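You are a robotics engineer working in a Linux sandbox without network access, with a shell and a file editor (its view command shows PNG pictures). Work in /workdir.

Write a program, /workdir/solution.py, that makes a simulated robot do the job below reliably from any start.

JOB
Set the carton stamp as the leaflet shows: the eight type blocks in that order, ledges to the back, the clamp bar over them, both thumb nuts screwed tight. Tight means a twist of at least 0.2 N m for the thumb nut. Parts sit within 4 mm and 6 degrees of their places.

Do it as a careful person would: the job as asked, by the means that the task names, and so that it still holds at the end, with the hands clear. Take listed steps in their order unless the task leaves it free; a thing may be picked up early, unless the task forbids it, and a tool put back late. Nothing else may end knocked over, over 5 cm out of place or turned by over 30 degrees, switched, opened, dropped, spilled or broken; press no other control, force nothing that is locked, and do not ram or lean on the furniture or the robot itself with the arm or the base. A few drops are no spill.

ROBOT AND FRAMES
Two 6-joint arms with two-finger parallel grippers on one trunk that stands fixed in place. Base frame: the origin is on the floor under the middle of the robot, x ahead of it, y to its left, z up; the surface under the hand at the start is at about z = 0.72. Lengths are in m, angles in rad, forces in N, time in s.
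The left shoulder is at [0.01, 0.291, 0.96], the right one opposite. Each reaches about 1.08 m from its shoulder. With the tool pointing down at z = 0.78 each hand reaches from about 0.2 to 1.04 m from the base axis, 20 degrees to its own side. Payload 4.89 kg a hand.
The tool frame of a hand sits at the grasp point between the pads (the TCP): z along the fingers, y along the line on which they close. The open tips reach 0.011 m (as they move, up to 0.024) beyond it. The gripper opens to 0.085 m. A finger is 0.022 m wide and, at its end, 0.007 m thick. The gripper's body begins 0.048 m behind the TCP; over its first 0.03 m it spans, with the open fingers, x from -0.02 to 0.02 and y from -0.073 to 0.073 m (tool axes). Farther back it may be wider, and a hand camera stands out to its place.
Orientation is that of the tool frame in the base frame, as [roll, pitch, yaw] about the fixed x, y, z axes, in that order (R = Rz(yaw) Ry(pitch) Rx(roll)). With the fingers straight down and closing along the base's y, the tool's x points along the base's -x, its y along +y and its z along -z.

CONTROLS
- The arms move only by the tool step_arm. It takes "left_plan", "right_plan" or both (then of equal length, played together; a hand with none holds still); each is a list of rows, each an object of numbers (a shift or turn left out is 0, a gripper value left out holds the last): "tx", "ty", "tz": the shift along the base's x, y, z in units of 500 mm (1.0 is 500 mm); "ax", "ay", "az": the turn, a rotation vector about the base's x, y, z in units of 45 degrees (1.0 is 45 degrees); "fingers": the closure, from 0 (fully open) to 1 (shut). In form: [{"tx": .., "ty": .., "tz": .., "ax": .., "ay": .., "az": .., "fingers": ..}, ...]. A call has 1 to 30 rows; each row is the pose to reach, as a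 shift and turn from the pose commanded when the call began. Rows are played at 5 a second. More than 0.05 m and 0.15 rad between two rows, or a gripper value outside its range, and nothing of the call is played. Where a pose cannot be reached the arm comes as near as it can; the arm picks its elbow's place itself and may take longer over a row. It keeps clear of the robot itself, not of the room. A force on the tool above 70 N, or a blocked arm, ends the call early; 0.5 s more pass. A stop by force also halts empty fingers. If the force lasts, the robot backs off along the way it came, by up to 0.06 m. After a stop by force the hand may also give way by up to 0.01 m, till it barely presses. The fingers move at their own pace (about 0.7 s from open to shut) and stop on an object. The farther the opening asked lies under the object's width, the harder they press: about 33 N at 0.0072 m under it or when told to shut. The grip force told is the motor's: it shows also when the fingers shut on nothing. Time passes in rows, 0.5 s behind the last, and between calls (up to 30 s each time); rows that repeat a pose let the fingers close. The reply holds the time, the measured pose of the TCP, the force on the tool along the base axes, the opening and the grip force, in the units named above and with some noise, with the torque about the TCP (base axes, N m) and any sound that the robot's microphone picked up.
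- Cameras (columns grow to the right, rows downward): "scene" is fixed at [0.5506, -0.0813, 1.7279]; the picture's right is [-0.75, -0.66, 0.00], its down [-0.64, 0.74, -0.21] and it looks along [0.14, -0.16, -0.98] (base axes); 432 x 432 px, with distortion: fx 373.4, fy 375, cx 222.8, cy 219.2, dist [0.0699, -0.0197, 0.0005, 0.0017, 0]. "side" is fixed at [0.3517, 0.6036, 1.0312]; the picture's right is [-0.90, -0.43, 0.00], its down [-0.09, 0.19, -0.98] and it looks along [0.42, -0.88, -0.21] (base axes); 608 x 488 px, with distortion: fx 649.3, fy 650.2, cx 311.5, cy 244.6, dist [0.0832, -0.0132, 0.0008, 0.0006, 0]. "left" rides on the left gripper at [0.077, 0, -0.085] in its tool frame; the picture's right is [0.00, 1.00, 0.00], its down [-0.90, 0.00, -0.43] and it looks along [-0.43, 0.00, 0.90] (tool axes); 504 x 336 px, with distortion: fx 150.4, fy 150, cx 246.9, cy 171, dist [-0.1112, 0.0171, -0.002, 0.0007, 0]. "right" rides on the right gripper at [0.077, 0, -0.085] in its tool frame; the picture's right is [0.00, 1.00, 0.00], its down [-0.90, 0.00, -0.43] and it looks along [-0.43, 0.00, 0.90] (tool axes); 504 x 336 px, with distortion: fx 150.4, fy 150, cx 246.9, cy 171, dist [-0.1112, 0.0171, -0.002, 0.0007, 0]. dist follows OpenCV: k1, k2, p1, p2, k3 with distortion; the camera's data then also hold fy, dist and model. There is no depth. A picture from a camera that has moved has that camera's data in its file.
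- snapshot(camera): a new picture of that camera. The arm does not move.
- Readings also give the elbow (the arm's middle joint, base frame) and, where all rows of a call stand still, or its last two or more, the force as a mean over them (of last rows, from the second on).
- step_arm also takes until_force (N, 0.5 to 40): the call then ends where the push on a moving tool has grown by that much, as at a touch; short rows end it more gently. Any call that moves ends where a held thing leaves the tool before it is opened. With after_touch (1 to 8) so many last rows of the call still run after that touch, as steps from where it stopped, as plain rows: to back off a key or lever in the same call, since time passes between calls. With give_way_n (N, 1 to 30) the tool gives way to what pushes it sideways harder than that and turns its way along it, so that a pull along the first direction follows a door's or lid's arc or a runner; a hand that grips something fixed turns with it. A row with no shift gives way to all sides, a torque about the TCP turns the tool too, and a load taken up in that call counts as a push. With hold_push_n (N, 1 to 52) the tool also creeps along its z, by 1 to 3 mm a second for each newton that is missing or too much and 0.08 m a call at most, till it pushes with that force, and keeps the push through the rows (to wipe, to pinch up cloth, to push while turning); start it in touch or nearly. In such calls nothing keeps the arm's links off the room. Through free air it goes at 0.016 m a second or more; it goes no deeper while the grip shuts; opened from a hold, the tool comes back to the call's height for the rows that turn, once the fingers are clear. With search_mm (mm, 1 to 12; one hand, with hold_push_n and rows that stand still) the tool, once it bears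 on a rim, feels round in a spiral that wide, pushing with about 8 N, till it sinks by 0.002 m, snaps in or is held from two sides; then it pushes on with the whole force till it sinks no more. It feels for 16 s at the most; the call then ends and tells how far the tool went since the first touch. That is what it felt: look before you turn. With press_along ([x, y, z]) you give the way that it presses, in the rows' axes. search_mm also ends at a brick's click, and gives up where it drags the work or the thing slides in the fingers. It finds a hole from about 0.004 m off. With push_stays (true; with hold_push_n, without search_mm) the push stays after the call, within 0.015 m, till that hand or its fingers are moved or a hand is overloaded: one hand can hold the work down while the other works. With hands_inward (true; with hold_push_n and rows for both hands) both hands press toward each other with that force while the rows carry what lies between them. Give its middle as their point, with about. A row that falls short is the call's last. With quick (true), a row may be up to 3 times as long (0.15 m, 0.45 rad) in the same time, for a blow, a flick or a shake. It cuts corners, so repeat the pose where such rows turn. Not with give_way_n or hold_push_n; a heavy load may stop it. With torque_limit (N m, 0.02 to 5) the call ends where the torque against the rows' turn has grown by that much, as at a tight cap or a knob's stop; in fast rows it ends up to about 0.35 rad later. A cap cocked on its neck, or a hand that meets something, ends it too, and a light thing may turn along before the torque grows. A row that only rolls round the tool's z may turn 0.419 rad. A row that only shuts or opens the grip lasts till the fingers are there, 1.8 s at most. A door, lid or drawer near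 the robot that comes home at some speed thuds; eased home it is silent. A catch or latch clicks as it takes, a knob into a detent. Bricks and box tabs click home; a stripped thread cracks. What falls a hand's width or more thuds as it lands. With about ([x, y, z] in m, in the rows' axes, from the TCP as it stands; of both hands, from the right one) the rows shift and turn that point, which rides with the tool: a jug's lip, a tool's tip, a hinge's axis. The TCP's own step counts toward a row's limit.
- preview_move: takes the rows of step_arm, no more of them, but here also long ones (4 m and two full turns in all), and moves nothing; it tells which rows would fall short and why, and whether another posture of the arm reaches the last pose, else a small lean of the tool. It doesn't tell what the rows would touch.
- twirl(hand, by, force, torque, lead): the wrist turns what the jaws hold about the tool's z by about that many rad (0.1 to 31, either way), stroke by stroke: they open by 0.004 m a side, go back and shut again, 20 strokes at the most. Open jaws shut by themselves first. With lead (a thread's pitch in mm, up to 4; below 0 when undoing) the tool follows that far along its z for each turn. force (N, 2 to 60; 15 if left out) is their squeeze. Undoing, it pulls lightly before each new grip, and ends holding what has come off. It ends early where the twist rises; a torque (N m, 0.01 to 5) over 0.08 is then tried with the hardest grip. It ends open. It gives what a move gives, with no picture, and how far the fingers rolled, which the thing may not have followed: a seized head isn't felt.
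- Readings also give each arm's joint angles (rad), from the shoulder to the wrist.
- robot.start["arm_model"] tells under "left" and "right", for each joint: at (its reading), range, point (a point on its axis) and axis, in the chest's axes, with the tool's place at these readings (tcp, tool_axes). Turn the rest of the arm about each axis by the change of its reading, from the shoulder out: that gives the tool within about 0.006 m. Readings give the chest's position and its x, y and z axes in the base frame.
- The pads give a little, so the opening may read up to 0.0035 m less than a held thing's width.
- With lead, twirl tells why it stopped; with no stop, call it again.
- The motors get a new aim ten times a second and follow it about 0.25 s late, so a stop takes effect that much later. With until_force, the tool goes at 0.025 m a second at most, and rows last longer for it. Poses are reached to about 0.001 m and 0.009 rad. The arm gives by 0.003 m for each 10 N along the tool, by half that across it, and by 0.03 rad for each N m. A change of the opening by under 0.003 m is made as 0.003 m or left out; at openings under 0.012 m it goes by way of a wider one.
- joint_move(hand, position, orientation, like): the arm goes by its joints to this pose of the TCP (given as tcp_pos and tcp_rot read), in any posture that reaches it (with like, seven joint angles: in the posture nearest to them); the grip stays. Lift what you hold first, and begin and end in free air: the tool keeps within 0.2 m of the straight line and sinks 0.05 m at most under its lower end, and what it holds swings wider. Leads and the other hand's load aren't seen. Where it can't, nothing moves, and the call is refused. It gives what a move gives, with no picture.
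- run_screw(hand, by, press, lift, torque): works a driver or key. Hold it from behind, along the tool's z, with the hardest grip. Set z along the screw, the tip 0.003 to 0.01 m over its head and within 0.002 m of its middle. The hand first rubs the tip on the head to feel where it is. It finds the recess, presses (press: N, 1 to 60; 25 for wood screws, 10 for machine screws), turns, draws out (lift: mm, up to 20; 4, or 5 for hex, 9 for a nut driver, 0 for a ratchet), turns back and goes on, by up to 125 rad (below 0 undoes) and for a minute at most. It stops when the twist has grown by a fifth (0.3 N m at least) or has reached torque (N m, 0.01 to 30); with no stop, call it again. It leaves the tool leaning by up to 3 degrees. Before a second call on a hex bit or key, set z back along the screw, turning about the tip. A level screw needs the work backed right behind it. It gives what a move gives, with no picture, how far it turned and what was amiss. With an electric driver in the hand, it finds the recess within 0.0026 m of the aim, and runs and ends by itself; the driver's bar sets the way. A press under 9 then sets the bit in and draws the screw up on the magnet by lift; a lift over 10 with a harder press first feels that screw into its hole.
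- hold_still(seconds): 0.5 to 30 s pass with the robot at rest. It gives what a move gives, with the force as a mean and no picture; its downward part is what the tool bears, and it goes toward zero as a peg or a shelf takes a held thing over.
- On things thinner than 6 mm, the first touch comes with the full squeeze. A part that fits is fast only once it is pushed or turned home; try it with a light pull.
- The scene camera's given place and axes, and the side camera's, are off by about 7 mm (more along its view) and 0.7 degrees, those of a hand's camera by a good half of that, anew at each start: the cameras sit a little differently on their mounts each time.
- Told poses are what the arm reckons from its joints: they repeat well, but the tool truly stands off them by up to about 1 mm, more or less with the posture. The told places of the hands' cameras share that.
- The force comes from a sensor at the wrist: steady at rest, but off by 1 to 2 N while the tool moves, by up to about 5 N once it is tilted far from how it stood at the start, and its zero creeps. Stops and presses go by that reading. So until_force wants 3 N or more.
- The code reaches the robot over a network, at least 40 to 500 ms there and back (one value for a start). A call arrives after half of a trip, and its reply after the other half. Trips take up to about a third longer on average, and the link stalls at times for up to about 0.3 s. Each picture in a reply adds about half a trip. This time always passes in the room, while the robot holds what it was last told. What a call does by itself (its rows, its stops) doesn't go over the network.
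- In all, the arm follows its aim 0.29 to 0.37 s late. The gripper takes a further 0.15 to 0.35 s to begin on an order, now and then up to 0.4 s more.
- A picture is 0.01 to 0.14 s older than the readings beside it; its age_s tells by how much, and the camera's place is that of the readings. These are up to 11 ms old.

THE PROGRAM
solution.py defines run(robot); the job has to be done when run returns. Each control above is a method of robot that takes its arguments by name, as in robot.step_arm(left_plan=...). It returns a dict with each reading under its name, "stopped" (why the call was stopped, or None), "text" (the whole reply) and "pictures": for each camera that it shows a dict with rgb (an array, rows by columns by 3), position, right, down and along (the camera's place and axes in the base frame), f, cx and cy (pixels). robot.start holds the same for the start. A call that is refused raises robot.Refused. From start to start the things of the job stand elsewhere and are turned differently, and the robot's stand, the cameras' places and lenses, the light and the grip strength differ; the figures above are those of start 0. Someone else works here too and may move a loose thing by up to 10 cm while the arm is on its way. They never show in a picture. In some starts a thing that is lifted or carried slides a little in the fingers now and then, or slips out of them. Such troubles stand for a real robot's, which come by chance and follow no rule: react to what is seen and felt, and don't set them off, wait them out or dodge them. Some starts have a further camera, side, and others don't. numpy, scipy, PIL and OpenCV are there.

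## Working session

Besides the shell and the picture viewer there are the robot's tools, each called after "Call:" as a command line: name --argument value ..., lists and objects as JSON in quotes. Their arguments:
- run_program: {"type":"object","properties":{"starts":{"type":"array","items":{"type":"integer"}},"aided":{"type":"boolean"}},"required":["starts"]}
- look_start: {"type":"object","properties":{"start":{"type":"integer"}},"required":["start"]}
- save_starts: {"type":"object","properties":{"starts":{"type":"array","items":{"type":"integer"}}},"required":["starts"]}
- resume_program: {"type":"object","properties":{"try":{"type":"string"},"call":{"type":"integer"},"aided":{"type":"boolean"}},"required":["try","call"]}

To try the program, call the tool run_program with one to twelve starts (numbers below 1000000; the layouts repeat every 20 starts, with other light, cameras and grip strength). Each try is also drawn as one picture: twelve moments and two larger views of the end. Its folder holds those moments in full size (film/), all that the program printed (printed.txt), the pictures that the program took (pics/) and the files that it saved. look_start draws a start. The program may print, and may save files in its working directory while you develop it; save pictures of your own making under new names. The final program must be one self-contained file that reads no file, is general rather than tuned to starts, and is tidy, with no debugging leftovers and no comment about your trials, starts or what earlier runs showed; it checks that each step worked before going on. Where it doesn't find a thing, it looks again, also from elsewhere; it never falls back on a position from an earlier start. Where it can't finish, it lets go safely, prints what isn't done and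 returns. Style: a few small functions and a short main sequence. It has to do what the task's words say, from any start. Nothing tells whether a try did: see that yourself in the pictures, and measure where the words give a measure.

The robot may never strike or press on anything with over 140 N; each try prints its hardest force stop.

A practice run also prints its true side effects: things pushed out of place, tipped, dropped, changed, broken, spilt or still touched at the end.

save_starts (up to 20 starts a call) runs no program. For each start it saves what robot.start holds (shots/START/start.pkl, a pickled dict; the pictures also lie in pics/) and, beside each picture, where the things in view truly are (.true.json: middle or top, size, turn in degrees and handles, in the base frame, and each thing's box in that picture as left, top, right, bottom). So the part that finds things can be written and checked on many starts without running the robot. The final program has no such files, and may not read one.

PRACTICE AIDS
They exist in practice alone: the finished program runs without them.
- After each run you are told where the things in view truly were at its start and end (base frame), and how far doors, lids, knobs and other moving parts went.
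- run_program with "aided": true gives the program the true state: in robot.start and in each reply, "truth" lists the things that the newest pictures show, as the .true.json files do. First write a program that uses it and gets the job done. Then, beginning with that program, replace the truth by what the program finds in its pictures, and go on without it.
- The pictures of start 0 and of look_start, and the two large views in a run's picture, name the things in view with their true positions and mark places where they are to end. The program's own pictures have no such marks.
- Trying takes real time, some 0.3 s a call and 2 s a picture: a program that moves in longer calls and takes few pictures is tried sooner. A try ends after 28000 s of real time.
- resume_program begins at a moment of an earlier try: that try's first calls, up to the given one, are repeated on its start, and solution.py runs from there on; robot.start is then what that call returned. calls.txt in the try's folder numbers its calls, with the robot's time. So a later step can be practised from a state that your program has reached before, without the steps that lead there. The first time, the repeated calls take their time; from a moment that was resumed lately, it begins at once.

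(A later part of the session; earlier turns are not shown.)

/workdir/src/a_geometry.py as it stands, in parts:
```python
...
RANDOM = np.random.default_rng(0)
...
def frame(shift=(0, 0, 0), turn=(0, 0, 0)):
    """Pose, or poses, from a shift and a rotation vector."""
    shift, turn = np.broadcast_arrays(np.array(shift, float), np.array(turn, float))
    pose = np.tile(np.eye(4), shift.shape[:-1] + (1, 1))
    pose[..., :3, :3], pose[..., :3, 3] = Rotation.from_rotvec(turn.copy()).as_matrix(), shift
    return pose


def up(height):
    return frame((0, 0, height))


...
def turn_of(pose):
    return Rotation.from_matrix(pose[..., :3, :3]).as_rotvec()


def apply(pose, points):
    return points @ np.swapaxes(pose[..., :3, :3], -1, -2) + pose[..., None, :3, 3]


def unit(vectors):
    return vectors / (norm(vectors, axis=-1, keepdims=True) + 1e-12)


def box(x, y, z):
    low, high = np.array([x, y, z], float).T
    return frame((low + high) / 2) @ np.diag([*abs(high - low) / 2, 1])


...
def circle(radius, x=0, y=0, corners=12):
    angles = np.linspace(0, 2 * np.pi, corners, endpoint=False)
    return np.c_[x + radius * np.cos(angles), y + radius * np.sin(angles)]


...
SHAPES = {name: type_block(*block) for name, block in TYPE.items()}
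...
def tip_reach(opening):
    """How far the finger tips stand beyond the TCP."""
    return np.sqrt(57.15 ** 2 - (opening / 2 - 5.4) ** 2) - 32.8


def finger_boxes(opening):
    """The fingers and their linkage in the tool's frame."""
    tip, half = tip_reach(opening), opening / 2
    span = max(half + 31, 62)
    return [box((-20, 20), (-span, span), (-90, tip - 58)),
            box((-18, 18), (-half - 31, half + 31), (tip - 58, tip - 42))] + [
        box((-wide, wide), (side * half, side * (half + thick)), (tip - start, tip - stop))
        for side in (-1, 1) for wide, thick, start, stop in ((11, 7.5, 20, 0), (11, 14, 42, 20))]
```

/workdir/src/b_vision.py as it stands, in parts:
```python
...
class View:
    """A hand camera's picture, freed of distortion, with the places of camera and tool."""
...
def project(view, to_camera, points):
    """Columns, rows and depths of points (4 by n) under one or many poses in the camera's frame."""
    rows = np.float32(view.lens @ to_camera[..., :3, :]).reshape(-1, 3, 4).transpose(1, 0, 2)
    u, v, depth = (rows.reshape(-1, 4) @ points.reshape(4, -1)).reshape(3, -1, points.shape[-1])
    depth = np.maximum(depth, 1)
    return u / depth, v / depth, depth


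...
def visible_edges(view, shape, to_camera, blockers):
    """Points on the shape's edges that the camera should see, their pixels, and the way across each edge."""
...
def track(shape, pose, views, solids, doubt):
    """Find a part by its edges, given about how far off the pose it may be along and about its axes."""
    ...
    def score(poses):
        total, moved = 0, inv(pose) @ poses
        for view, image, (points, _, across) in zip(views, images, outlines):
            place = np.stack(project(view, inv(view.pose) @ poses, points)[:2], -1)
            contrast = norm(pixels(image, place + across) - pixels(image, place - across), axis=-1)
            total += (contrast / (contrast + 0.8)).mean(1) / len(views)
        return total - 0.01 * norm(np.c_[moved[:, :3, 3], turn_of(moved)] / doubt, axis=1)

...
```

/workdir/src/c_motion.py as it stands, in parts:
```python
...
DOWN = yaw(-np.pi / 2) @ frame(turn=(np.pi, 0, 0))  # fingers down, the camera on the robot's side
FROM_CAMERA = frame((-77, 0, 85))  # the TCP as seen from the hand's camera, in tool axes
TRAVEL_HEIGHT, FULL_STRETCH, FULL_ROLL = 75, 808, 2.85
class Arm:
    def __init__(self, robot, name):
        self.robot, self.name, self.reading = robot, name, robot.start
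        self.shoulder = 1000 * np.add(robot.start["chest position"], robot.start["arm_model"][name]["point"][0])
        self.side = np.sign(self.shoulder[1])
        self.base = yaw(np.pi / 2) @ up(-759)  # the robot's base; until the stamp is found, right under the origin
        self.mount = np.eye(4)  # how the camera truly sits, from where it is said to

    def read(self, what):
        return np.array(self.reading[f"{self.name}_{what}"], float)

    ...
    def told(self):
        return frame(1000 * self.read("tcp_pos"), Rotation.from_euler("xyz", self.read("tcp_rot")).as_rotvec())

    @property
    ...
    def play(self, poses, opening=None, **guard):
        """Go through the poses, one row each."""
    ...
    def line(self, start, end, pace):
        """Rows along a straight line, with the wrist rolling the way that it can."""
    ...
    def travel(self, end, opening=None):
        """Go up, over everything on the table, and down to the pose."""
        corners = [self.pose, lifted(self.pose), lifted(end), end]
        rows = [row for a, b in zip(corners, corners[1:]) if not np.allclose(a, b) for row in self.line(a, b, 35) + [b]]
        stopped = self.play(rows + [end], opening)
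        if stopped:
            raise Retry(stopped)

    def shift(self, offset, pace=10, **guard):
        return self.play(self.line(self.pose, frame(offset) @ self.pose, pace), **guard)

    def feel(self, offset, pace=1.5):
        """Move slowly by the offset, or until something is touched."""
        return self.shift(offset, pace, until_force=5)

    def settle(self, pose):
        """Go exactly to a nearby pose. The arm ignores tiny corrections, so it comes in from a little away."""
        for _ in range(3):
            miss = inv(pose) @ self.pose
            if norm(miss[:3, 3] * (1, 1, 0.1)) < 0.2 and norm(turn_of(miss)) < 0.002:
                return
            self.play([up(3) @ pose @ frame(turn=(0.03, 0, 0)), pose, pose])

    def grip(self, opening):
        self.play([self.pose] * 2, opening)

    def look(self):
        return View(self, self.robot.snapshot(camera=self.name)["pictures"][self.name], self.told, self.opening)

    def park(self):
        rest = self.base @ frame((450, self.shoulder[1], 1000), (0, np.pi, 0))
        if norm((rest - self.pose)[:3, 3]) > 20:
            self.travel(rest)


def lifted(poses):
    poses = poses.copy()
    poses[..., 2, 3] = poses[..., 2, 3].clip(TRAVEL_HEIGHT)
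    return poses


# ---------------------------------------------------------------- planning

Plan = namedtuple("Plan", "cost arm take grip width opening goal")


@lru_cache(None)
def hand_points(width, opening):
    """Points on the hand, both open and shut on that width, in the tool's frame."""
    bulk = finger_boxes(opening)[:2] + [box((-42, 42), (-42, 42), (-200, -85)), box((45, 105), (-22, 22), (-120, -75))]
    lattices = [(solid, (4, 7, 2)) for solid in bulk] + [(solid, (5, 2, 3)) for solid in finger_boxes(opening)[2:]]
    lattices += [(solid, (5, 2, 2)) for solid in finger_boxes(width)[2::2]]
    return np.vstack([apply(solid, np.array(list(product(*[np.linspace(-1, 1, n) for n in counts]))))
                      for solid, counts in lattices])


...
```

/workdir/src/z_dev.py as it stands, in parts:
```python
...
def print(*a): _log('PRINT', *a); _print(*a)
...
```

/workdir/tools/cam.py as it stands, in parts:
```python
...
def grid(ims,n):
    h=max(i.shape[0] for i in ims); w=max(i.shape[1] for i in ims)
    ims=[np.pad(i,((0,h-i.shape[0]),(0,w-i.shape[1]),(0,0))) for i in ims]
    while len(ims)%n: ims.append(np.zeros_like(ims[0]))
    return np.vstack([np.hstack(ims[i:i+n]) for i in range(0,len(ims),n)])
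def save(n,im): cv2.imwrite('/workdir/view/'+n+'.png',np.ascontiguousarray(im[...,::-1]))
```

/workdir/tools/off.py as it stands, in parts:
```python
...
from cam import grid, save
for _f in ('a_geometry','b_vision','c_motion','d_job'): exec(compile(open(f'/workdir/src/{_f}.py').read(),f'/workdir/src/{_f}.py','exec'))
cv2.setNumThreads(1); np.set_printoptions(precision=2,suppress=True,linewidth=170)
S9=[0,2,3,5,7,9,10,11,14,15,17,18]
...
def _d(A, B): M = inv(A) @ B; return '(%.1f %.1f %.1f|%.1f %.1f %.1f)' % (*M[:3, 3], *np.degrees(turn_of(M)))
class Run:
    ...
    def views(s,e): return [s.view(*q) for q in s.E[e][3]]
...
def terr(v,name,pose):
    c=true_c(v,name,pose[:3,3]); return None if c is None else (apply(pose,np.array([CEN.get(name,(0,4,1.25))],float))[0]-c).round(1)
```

```bash
cd /workdir && export OMP_NUM_THREADS=1 OPENBLAS_NUM_THREADS=1; cat > tools/t8.py <<'E'
exec(open('/workdir/tools/off.py').read())
R=Run('010_start1'); ims=[]
for i in (12,13,16,17,24,25,28,29,32,33,52,53):
    E=R.E[i]; v=R.views(i)[0]; p=R.P[v.id]
    print(i,E[1],(inv(p['tool'])@v.told)[:3,3],np.degrees(turn_of(inv(p['tool'])@v.told)),p['picture'].get('age_s'))
def draw2(v,shape,pose,k=5,r=45):
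    tc=inv(v.pose)@pose; c=np.vstack(project(v,tc,np.array([[0,0,0,1.]]).T)[:2])[:,0]
    A=np.array([[k,0,-(c[0]-r)*k],[0,k,-(c[1]-r)*k]],float)
    im=cv2.warpAffine(255*(v.image/255)**.6,A,(2*r*k,2*r*k),flags=cv2.INTER_CUBIC).clip(0,255).astype(np.uint8)
    _,place,_=visible_edges(v,shape,tc,inv(v.told@v.arm.mount)@v.fingers)
    for q in place: cv2.circle(im,tuple(((q-c+r)*k).round().astype(int).tolist()),1,(0,255,255),-1)
    for f in v.fingers[2::2]:
        pts=np.array([(x,y,z,1.) for x in (1,) for y in (-1,1) for z in np.linspace(-1,1,8)]).T
        for q in np.vstack(project(v,inv(v.told@v.arm.mount)@f,pts)[:2]).T: cv2.circle(im,tuple(((q-c+r)*k).round().astype(int).tolist()),1,(0,255,0),-1)
    return im
for i in (13,17,25,29,33,53):
    E=R.E[i]; v=R.views(i)[0]; ims.append(draw2(v,SHAPES[E[1]],E[2],k=6,r=36))
save('a',grid(ims,3))
E
rm -f view/a.png; python tools/t8.py
```

```text
12 arrows [ 75.71  -0.17 -84.5 ] [-20.   -20.13  88.35] 0.092
13 arrows [ 77.6    1.01 -84.6 ] [-20.01 -19.98  88.43] 0.082
16 L [ 75.61   0.32 -84.85] [-19.96 -20.14  88.38] 0.087
17 L [ 77.57   1.05 -84.64] [-19.96 -19.93  88.41] 0.084
24 G [ 76.66   0.78 -84.65] [-20.12 -20.01  88.35] 0.101
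25 G [ 76.13  -0.54 -84.65] [-19.93 -19.98  88.41] 0.094
28 A [ 76.74  -1.1  -84.97] [-19.82 -20.    88.35] 0.102
29 A [ 76.3   -0.82 -84.6 ] [-19.87 -20.03  88.34] 0.084
32 R [ 77.24   0.81 -84.54] [-20.07 -20.    88.34] 0.084
33 R [ 77.34   1.01 -84.49] [-20.13 -19.95  88.37] 0.09
52 wine glass [ 75.74   0.01 -84.5 ] [-20.02 -20.05  88.36] 0.079
53 wine glass [ 77.07   0.77 -84.64] [-20.09 -19.99  88.33] 0.084
```

View /workdir/view/a.png

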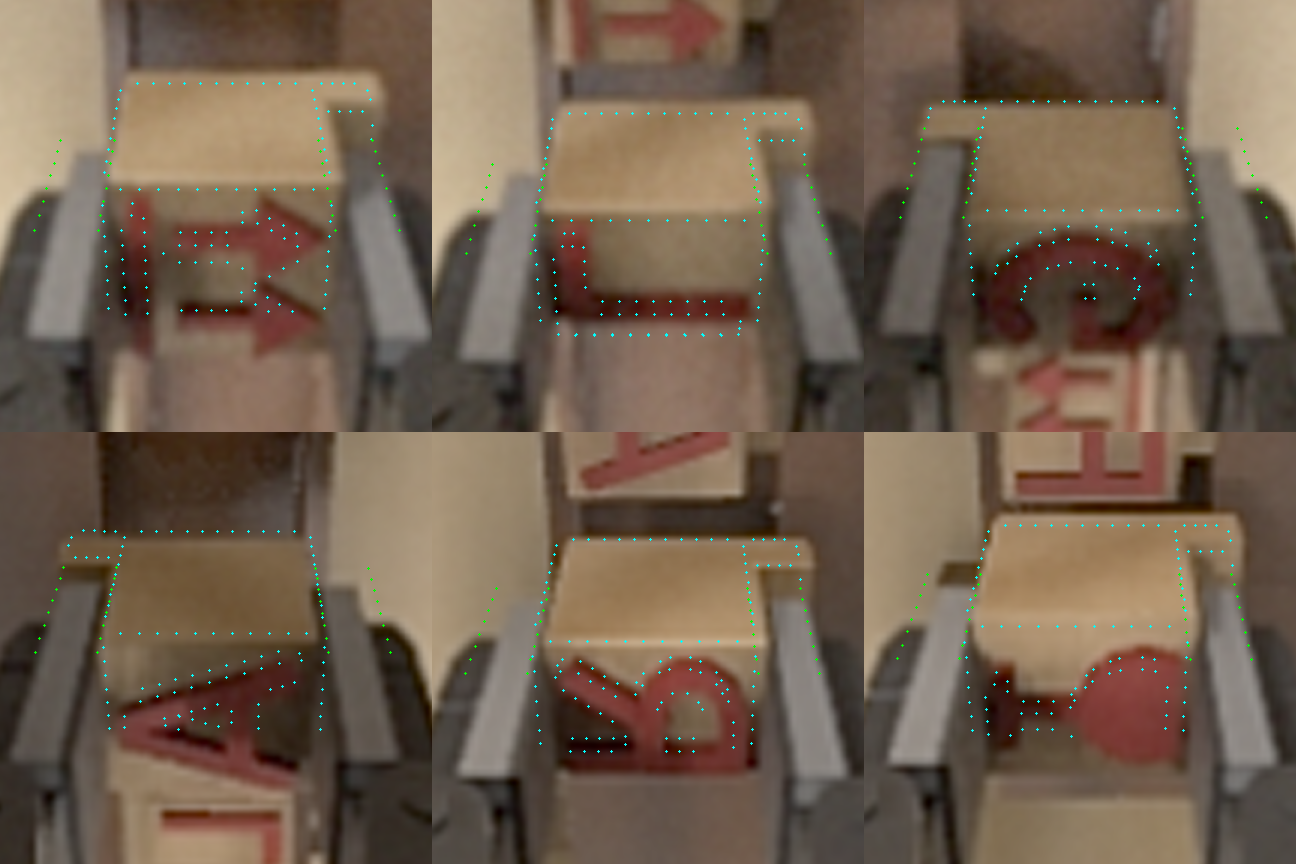

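```bash
cd /workdir && export OMP_NUM_THREADS=1 OPENBLAS_NUM_THREADS=1; cat > tools/t9.py <<'E'
exec(open('/workdir/tools/off.py').read())
def fit(T,C,tag):
    T=np.array(T);C=np.array(C)
    A=np.concatenate([np.c_[t[:3,:3],np.eye(3)] for t in T]); b=(C[:,:3,3]-T[:,:3,3]).ravel()
    x=np.linalg.lstsq(A,b,rcond=None)[0]; r=(b-A@x).reshape(-1,3); rv=turn_of(inv(T)@C@inv(inv(T[0])@C[0]))
    print(tag,len(T),x[:3],x[3:],'res',r.std(0),abs(r).max(0),'rot',1000*rv.std(0)); return r
for s in S9[:8]:
    P=pickle.load(open(f'/workdir/runs/009_start{s}/pics.pkl','rb'))
    for h in ('left','right'):
        T=[];C=[]
        for p in P:
            if p['cam']==h:
                r=p['read']; T.append(frame(1000*np.array(r[h+'_tcp_pos']),Rotation.from_euler('xyz',r[h+'_tcp_rot']).as_rotvec()))
                C.append(frame(1000*np.array(p['position']),turn_of(np.column_stack([p['right'],p['down'],p['along']]))))
        fit(T,C,f'{s} {h}')
for n in ('010_start1','010_start14'):
    R=Run(n)
    for h in ('left','right'):
        P=[p for p in R.P if p['hand']==h]
        r=fit([p['tool'] for p in P],[frame(1000*np.array(p['picture']['position']),turn_of(np.column_stack([p['picture'][k] for k in('right','down','along')]))) for p in P],n+h)
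print(R.P[0]['picture'].keys())
E
python tools/t9.py
```

```text
0 left 20 [ 76.82   0.08 -84.64] [-0.45 -1.24  0.06] res [0.15 0.14 0.13] [0.36 0.26 0.27] rot [1.07 1.16 0.58]
0 right 25 [ 76.87  -0.   -84.45] [-0.7  -0.82  0.09] res [0.18 0.15 0.17] [0.34 0.35 0.39] rot [0.86 0.82 0.81]
2 left 22 [ 76.93   0.01 -84.02] [-1.02  0.02  0.69] res [0.14 0.17 0.12] [0.25 0.37 0.25] rot [0.83 0.98 0.52]
2 right 25 [ 76.86   0.04 -84.58] [-0.81  0.2  -0.04] res [0.19 0.16 0.15] [0.47 0.39 0.31] rot [1.35 1.14 0.55]
3 left 20 [ 76.79   0.02 -84.38] [ 0.94 -0.48  0.17] res [0.15 0.17 0.19] [0.26 0.38 0.47] rot [0.62 0.68 0.63]
3 right 25 [ 76.84  -0.03 -84.17] [ 0.63 -0.55  0.33] res [0.18 0.16 0.14] [0.37 0.32 0.55] rot [0.6  0.88 0.52]
5 left 21 [ 76.83  -0.04 -84.8 ] [-0.16  1.14 -0.17] res [0.22 0.2  0.21] [0.46 0.43 0.63] rot [0.64 0.81 0.58]
5 right 22 [ 76.83   0.03 -84.16] [0.19 0.9  0.38] res [0.18 0.21 0.21] [0.51 0.44 0.51] rot [1.05 0.92 0.65]
7 left 20 [ 76.79   0.09 -84.83] [ 1.31 -0.41 -0.14] res [0.13 0.14 0.18] [0.28 0.39 0.36] rot [0.57 0.66 0.72]
7 right 28 [ 76.82  -0.   -84.72] [ 0.93 -0.65 -0.21] res [0.17 0.16 0.15] [0.38 0.38 0.47] rot [0.85 0.88 0.77]
9 left 20 [ 76.92  -0.03 -84.35] [ 0.92 -0.76  0.27] res [0.18 0.21 0.19] [0.39 0.42 0.39] rot [0.82 0.81 0.61]
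9 right 28 [ 76.75   0.   -84.5 ] [ 0.48 -0.78  0.1 ] res [0.18 0.17 0.16] [0.34 0.42 0.35] rot [0.69 0.86 0.63]
10 left 23 [ 76.83  -0.03 -84.47] [-0.72 -0.93  0.13] res [0.15 0.17 0.14] [0.28 0.44 0.3 ] rot [0.65 0.58 0.57]
10 right 31 [ 76.83   0.04 -84.52] [-0.8  -0.57 -0.03] res [0.18 0.14 0.14] [0.49 0.3  0.37] rot [0.9  0.77 0.78]
11 left 23 [ 76.84   0.1  -84.57] [0.95 0.65 0.06] res [0.15 0.19 0.19] [0.39 0.53 0.37] rot [0.93 1.13 0.79]
11 right 28 [ 76.82   0.   -84.53] [ 0.89  0.32 -0.02] res [0.15 0.21 0.19] [0.33 0.49 0.54] rot [1.52 1.36 0.71]
010_start1left 80 [ 76.82  -0.01 -84.88] [ 0.93  0.73 -0.18] res [0.17 0.17 0.15] [0.48 0.42 0.5 ] rot [1.31 1.42 0.57]
010_start1right 133 [ 76.8    0.02 -84.56] [0.85 0.32 0.02] res [0.15 0.17 0.17] [0.42 0.51 0.54] rot [1.41 1.18 0.66]
010_start14left 142 [ 76.83  -0.02 -84.62] [0.22 1.14 0.06] res [0.17 0.17 0.17] [0.44 0.52 0.53] rot [1.   0.76 0.65]
010_start14right 72 [ 76.86   0.01 -84.57] [0.45 0.87 0.02] res [0.15 0.17 0.17] [0.38 0.4  0.51] rot [0.9  0.85 0.58]
dict_keys(['position', 'right', 'down', 'along', 'f', 'cx', 'cy', 'fy', 'dist', 'model', 'age_s', 'rgb'])
```

```bash
cd /workdir && tail -45 solution.py; ls runs/012_start1 runs/011_start1; head -c 5000 runs/012_start1/*.txt | tail -60
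```

```text
    """The easiest way for this arm to take the part by one of the holds and bring it to one of the goals."""
    width, tools, grip_costs = holds
    skews = np.radians(range(-24, 25, 4) if name == "bar" else [0])
    tips = up(tip_reach(width) - 3)
    takes = likenesses(name, pose)[:, None, None] @ tools[:, None] @ tips @ frame(turn=np.outer(skews, (1, 0, 0))) @ inv(tips)
    for opening, tightness in (width + 13, 0), (width + 7, 2):
        take_costs = awkwardness(arm, takes, solids, width, opening) + grip_costs[:, None] + 5 * abs(skews)
        able = np.nonzero(take_costs < np.sort(np.append(take_costs, np.inf))[:1500][-1])
        if not len(able[0]):
            continue
        used, index = np.unique(able[1], return_inverse=True)
        puts = goals[:, None] @ tools[used]
        rolling = abs(arm.posture(puts)[1][:, index] - arm.posture(takes[able])[1])
        costs = (awkwardness(arm, puts, solids, width, width + 9) + goal_costs[:, None])[:, index] + take_costs[able]
        costs += tightness + 0.15 * rolling + np.where((name == "bar") & (rolling > 2.2), np.inf, 0)
        goal, take = np.unravel_index(costs.argmin(), costs.shape)
        if np.isfinite(costs.min()):
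            return Plan(costs.min(), arm, takes[able][take], tools[able[1][take]], width, opening, goals[goal])


def resting_poses(name, spot):
    """Ways to lay a part down on the spot, and a cost for each that grows with the turning still needed."""
    quarter = np.pi / 2
    sides = {(0, 0, 0): 0}
    if name != "bar":
        sides.update({(0, quarter, 0): 10, (0, -quarter, 0): 10, (quarter, 0, 0): 10, (0, np.pi, 0): 20})
    headings = yaw([0, np.pi] if name == "bar" else np.radians(range(0, 360, 45)))
    poses = [frame(spot) @ up(-apply(side, SHAPES[name].corners)[:, 2].min()) @ headings @ side
             for side in frame(turn=list(sides))]
    return np.concatenate(poses), np.repeat(list(sides.values()), len(headings))
def run(robot):
    np.set_printoptions(precision=1,suppress=True,linewidth=250)
    a=Arm(robot,'right'); a.travel(frame((100,740,70))@yaw(0.8)@DOWN); out=open('log.txt','w')
    K=("tx","ty","tz","ax","ay","az"); SC=np.array([500]*3+[250*np.pi]*3)
    def rows(L,**k): a.reading=robot.step_arm(right_plan=[dict(zip(K,(np.array(d)/SC).tolist())) for d in L],**k)
    def vec(): T=a.told; return np.r_[T[:3,3]-T0[:3,3],1e3*turn_of(T@inv(T0))]
    T0=a.told; cmd=np.zeros(6); I=np.eye(6)
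    for name,steps in [('x',[I[0]*s for s in (.2,.2,.2,.2,.2,1.3,1.3,1.3,-2.4,-2.4,3.7,-5.2,10.3,-10.6,20.2,-20.5,1.1,1.1,-1.7)]),
                       ('xy',[I[0]*s+I[1]*0.15 for s in (3,-3)*5]),('az',[I[5]*s for s in (2,2,2,2,2,11,11,11,-20,-20,33,-45,70,-72)]),
                       ('xaz',[I[5]*1.5+I[0]*s for s in (3,-3)*4])]:
        C=[];A=[]
        for d in steps: rows([d,d]); cmd=cmd+d; C.append(cmd); A.append(vec())
        C,A=np.array(C),np.array(A); print(name,file=out)
        for i in (0,1,5): print(' c',C[:,i],'\n a',A[:,i],file=out)
    out.close()
runs/011_start1:
calls.txt
film
film.png
pics
printed.txt
solution.py

runs/012_start1:
calls.txt
film
film.png
log.txt
printed.txt
solution.py
26 34.5 s step_arm
27 35.7 s step_arm
28 36.8 s step_arm
29 38.0 s step_arm
30 39.1 s step_arm
31 40.2 s step_arm
32 41.3 s step_arm
33 42.4 s step_arm
34 43.6 s step_arm
35 44.7 s step_arm
36 45.8 s step_arm
37 46.9 s step_arm
38 48.0 s step_arm
39 49.1 s step_arm
40 50.2 s step_arm
41 51.4 s step_arm
42 52.5 s step_arm
43 53.6 s step_arm
44 54.7 s step_arm
45 55.9 s step_arm
46 57.0 s step_arm
47 58.1 s step_arm
48 59.2 s step_arm
49 60.3 s step_arm
50 61.5 s step_arm
51 62.6 s step_arm
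52 63.7 s step_arm
53 64.8 s step_arm

==> runs/012_start1/log.txt <==
x
 c [ 0.2  0.4  0.6  0.8  1.   2.3  3.6  4.9  2.5  0.1  3.8 -1.4  8.9 -1.7 18.5 -2.  -0.9  0.2 -1.5] 
 a [ 0.   0.8  0.8  0.8  1.5  3.   3.6  5.2  3.2  0.7  4.1 -0.8  8.6 -1.3 18.6 -2.  -0.6  0.  -1.1]
 c [0. 0. 0. 0. 0. 0. 0. 0. 0. 0. 0. 0. 0. 0. 0. 0. 0. 0. 0.] 
 a [ 0.  -0.7 -0.7 -0.7  0.1 -0.3 -0.8 -0.8  0.2 -0.4 -0.5 -0.2 -0.2  0.  -0.6 -0.6 -0.9 -0.2 -0.1]
 c [0. 0. 0. 0. 0. 0. 0. 0. 0. 0. 0. 0. 0. 0. 0. 0. 0. 0. 0.] 
 a [-0. -0. -0. -0. -0. -0. -0. -0. -0. -0. -0. -0.  0. -0.  0. -0. -0. -0. -0.]
xy
 c [ 1.5 -1.5  1.5 -1.5  1.5 -1.5  1.5 -1.5  1.5 -1.5] 
 a [ 1.5 -1.1  1.8 -0.9  1.8 -1.2  2.1 -0.9  1.4 -1.2]
 c [0.1 0.3 0.4 0.6 0.8 0.9 1.1 1.2 1.3 1.5] 
 a [-0.2 -0.1 -0.1  0.1 -0.2  0.3  0.2  0.1  0.8  0.9]
 c [0. 0. 0. 0. 0. 0. 0. 0. 0. 0.] 
 a [-0. -0. -0. -0. -0. -0. -0. -0. -0. -0.]
az
 c [-1.5 -1.5 -1.5 -1.5 -1.5 -1.5 -1.5 -1.5 -1.5 -1.5 -1.5 -1.5 -1.5 -1.5] 
 a [-1.2 -1.2 -1.2 -1.2 -1.2 -1.2 -1.2 -1.2 -1.2 -1.2 -1.2 -1.2 -1.2 -1.1]
 c [1.5 1.5 1.5 1.5 1.5 1.5 1.5 1.5 1.5 1.5 1.5 1.5 1.5 1.5] 
 a [0.9 0.9 0.9 0.9 0.9 0.9 0.9 0.9 0.9 0.9 0.9 0.9 0.9 0.9]
 c [  2.   4.   6.   8.  10.  21.  32.  43.  23.   3.  36.  -9.  61. -11.] 
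 a [ -0.  -0.  -0.  -0.   8.  17.  26.  36.  19.   2.  31. -11.  55. -12.]
xaz
 c [ 1.5 -1.5  1.5 -1.5  1.5 -1.5  1.5 -1.5] 
 a [ 1.8 -1.   1.8 -1.1  1.9 -1.   1.6 -0.9]
 c [1.5 1.5 1.5 1.5 1.5 1.5 1.5 1.5] 
 a [0.6 0.7 0.7 0.8 0.7 0.9 0.5 0.7]
 c [-9.5 -8.  -6.5 -5.  -3.5 -2.  -0.5  1. ] 
 a [-12. -12. -12. -12. -12.  -4.  -4.  -4.]

==> runs/012_start1/printed.txt <==
```

```bash
cd /workdir
python - <<'E'
import re
def sub(path, old, new, count=1):
    s=open(path).read(); assert old in s,(path,old[:60]); open(path,'w').write(s.replace(old,new,count))
A,B,C,D,Z=['src/%s.py'%n for n in('a_geometry','b_vision','c_motion','d_job','z_dev')]
s=open(A).read(); i=s.index('def finger_boxes')
s=s[:i]+'''def finger_boxes(opening):
    """The gripper's body, then two by two the fingers' links, shanks and tips, in the tool's frame."""
    tip, half = tip_reach(opening), opening / 2
    span = max(half + 31, 62)
    pieces = ((18, min(half, 20), span, -48, tip - 58), (18, min(half, 28), half + 31, tip - 58, tip - 42),
              (11, half, half + 14, tip - 42, tip - 20), (11, half, half + 7.5, tip - 20, tip))
    return [box((-20, 20), (-span, span), (-90, -48))] + [
        box((-wide, wide), (side * inner, side * outer), z) for wide, inner, outer, *z in pieces for side in (-1, 1)]
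'''
open(A,'w').write(s)
sub(C,'''    bulk = finger_boxes(opening)[:2] + [box((-42, 42), (-42, 42), (-200, -85)), box((45, 105), (-22, 22), (-120, -75))]
    lattices = [(solid, (4, 7, 2)) for solid in bulk] + [(solid, (5, 2, 3)) for solid in finger_boxes(opening)[2:]]
    lattices += [(solid, (5, 2, 2)) for solid in finger_boxes(width)[2::2]]
''','''    wrist, camera = box((-42, 42), (-42, 42), (-200, -85)), box((45, 105), (-22, 22), (-120, -75))
    lattices = zip([wrist, camera, *finger_boxes(opening), *finger_boxes(width)[-2:]],
                   [(4, 7, 2)] * 3 + [(4, 3, 2)] * 4 + [(5, 2, 3)] * 4 + [(5, 2, 2)] * 2)
''')
sub(C,'FROM_CAMERA = frame((-77, 0, 85))','FROM_CAMERA = frame((-76.8, 0, 84.6))')
sub(C,'''        self.mount = np.eye(4)  # how the camera truly sits, from where it is said to
''','''        self.mount = np.eye(4)  # how the camera truly sits, from where it is said to
        self.drifts = []  # by how much the camera's told place differs from that of the tool, picture by picture
''')
sub(C,'''        return frame(1000 * self.read("tcp_pos"), Rotation.from_euler("xyz", self.read("tcp_rot")).as_rotvec())
''','''        place = 1000 * self.read("tcp_pos") + np.median(self.drifts[-12:] or [0], 0)
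        return frame(place, Rotation.from_euler("xyz", self.read("tcp_rot")).as_rotvec())
''')
s=open(C).read(); i=s.index('    def shift('); j=s.index('    def park(')
s=s[:i]+'''    def shift(self, offset, pace=10, **guard):
        """Move by the offset, leaving at rest those of the tool's axes that hardly share in it."""
        along = offset @ self.pose[:3, :3]
        return self.play(self.line(self.pose, self.pose @ frame(along * (abs(unit(along)) > 0.02)), pace), **guard)

    def feel(self, offset, pace=1.5):
        """Move slowly by the offset, or until something is touched."""
        return self.shift(offset, pace, until_force=5)

    def settle(self, pose, slack=(0.3, 0.2, 0.8, 0.008, 0.006, 0.006)):
        """Go exactly to a nearby pose. The arm ignores tiny steps, so each axis that is off takes a run-up."""
        self.play(self.line(self.pose, pose, 15) + [pose])
        off = np.ones(6, bool)
        for _ in range(14):
            miss = parts_of(inv(self.pose) @ pose)
            off &= abs(miss) > slack
            if not off.any():
                return
            run_up = RANDOM.uniform(2, 4, 6) * (1, 1, -1, 0.0085, 0.0085, 0.0085)
            self.play(self.pose @ frame(*np.hsplit(off * np.array([run_up, miss, miss]), 2)))

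    def grip(self, opening):
        self.play([self.pose] * 2, opening)

    def look(self):
        picture = self.robot.snapshot(camera=self.name)["pictures"][self.name]
        lever = self.told[:3, :3] @ FROM_CAMERA[:3, 3]
        self.drifts.append(1000 * (picture["position"] - self.read("tcp_pos")) + lever)
        return View(self, picture, self.told, self.opening)

    def look_from(self, poses, opening=None):
        views = []
        for pose in poses:
            self.travel(pose, opening)
            views.append(self.look())
        return views

'''+s[j:]
open(C,'w').write(s)
sub(A,'''def apply(pose''','''def parts_of(pose):
    """The shift and the rotation vector in one row."""
    return np.concatenate([pose[..., :3, 3], turn_of(pose)], -1)


def apply(pose''')
sub(B,'norm(np.c_[moved[:, :3, 3], turn_of(moved)] / doubt, axis=1)','norm(parts_of(inv(pose) @ poses) / doubt, axis=1)')
sub(B,'total, moved = 0, inv(pose) @ poses','total = 0')
E
cat > tools/t7.py <<'E'
exec(open('/workdir/tools/off.py').read())
for n in sys.argv[1:]:
    R=Run(n); W={}
    for h in('left','right'): W[h]=np.median([1000*np.array(p['picture']['position'])-p['tool'][:3,3]+p['tool'][:3,:3]@FROM_CAMERA[:3,3] for p in R.P if p['hand']==h],0)
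    for p in R.P: p['tool']=frame(W[p['hand']])@p['tool']
    for i,E in enumerate(R.E):
        if E[0]=='track' and i<66:
            V=R.views(i); t=time.time(); held=E[5].max()>1.5; pose=frame(V[0].arm.base[:3,:3]@W[V[0].arm.name]*held)@E[2]
            r=track(SHAPES[E[1]],pose,V,E[4],E[5])
            if held or norm((r.pose-pose)[:3,3])>.8 or r.colour<.5: print(i,'H' if held else ' ',V[0].arm.name[0],E[1],_d(pose,r.pose),'q%.2f e%.2f'%r[2:],terr(V[-1],E[1],r.pose))
E
export OMP_NUM_THREADS=1 OPENBLAS_NUM_THREADS=1; python tools/t7.py 010_start1 010_start14
```

```text
13 H l arrows (-1.0 0.1 0.1|-0.1 1.0 0.0) q0.78 e0.82 [-0.   0.2 -0.1]
17 H l L (-0.5 0.1 -0.9|0.0 1.5 0.1) q0.86 e0.89 [ 1.3 -0.9 -0.6]
21 H r I (-1.7 0.1 -0.9|0.0 -0.5 0.0) q0.14 e0.94 [-2.8 -1.1 -1.7]
25 H l G (-0.9 -0.3 -1.2|0.1 -2.1 0.0) q0.34 e0.77 [-1.3 -1.  -1.2]
29 H r A (-0.7 -0.1 0.8|0.0 -0.1 -0.0) q0.35 e0.90 [-0.7 -0.7  0.4]
33 H r R (-0.2 0.7 0.9|0.1 0.8 -0.0) q0.91 e0.94 [-0.8 -1.2  1. ]
37 H l F (-1.9 0.4 -2.5|0.1 -1.9 0.1) q0.15 e0.85 [-2.1 -0.4 -1.9]
40 H l F (-1.9 -0.0 -2.0|0.1 -1.6 0.1) q0.15 e0.85 [-2.1 -0.7 -1.5]
43 H l F (-1.5 0.1 -1.7|0.0 -1.4 0.1) q0.15 e0.84 [-2.7 -0.2 -1.7]
46 H l F (-2.3 0.0 -1.3|0.1 -1.0 0.1) q0.13 e0.81 [-2.8 -0.4 -1.2]
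49 H l F (-1.0 0.1 -1.8|0.1 -1.5 0.1) q0.15 e0.87 [-1.8  0.  -1.3]
53 H r wine glass (-1.5 0.3 0.1|-0.0 0.9 0.0) q0.90 e0.80 [-0.4  0.1  0.6]
57 H r bar (-2.2 -0.5 0.6|-0.1 -0.4 -0.1) q0.99 e0.82 [-1.   0.2  0.1]
60 H r bar (-1.6 -0.1 0.3|-0.1 -0.0 -0.1) q0.99 e0.78 [-1.   0.   0.1]
62   r bar (0.0 -1.4 0.0|0.3 0.1 0.2) q1.00 e0.74 [ 0.8 -1.  -6.5]
64   r bar (-6.6 2.7 0.0|-0.2 -0.1 -0.1) q0.99 e0.72 [ 3.2  1.6 -7.8]
13 H r arrows (0.9 0.3 0.6|-0.1 -0.1 -0.0) q0.83 e0.85 [-0.  -0.3  0.2]
16   l L (-0.0 0.2 -1.1|-0.0 0.1 0.2) q0.70 e0.86 [1.1 0.5 0. ]
17 H l L (5.7 -0.2 -4.5|-0.1 -18.2 0.6) q0.76 e0.74 [ 4.4 -2.  -4.1]
20 H l L (1.9 -0.1 -0.2|0.1 0.4 -0.0) q0.84 e0.93 [ 0.5 -0.1 -0.4]
24 H r I (0.2 -0.0 -2.4|0.0 -0.2 -0.0) q0.70 e0.84 [ 0.3 -1.7 -1.7]
27 H r I (-1.6 0.4 -1.3|0.0 -0.9 0.0) q0.15 e0.84 [-2.9 -0.6 -2. ]
29   r I (0.4 0.2 -0.0|-0.1 0.0 -0.0) q0.50 e0.60 [-0.9 -9.  -0.3]
30 H r I (-2.3 0.3 -1.0|0.1 -1.5 0.0) q0.68 e0.83 [ 0.9 -7.4 -0.9]
33 H r I (-0.8 -0.2 -1.2|-0.0 -0.6 0.0) q0.10 e0.81 [-3.4 -0.4 -1.8]
37 H l G (0.2 0.2 0.7|0.0 0.4 0.1) q0.81 e0.81 [-0.2  0.1  0.8]
40   r A (-0.2 0.0 -3.3|0.0 -0.1 0.1) q0.65 e0.84 [-1.4  3.5  0.2]
42   r A (-0.2 0.3 -3.4|0.1 -0.2 0.0) q0.70 e0.84 [-1.5  3.6  0.2]
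43 H r A (-0.4 0.0 1.3|0.0 -1.8 0.0) q0.66 e0.93 [-1.  -0.7  0.3]
46 H r A (-0.4 -0.0 1.1|0.0 0.4 0.0) q0.91 e0.92 [-1.3 -0.6 -0.1]
52 H l R (-1.6 -0.2 -0.7|0.0 -1.3 -0.1) q0.19 e0.76 [-1.6 -0.3 -1.1]
55 H l R (-1.1 0.1 -0.9|-0.0 -1.7 -0.0) q0.30 e0.70 [-1.8 -0.2 -0.2]
58 H l R (-2.1 0.0 -0.6|0.0 -1.3 0.0) q0.21 e0.74 [-1.5 -0.4 -0.8]
61 H l R (-2.2 0.1 -1.2|0.1 -1.0 0.0) q0.19 e0.82 [-2.1 -0.4 -1.5]
64 H l R (-2.4 -0.0 -3.1|0.1 -2.2 0.0) q0.18 e0.74 [-0.7  0.2 -0.7]
```

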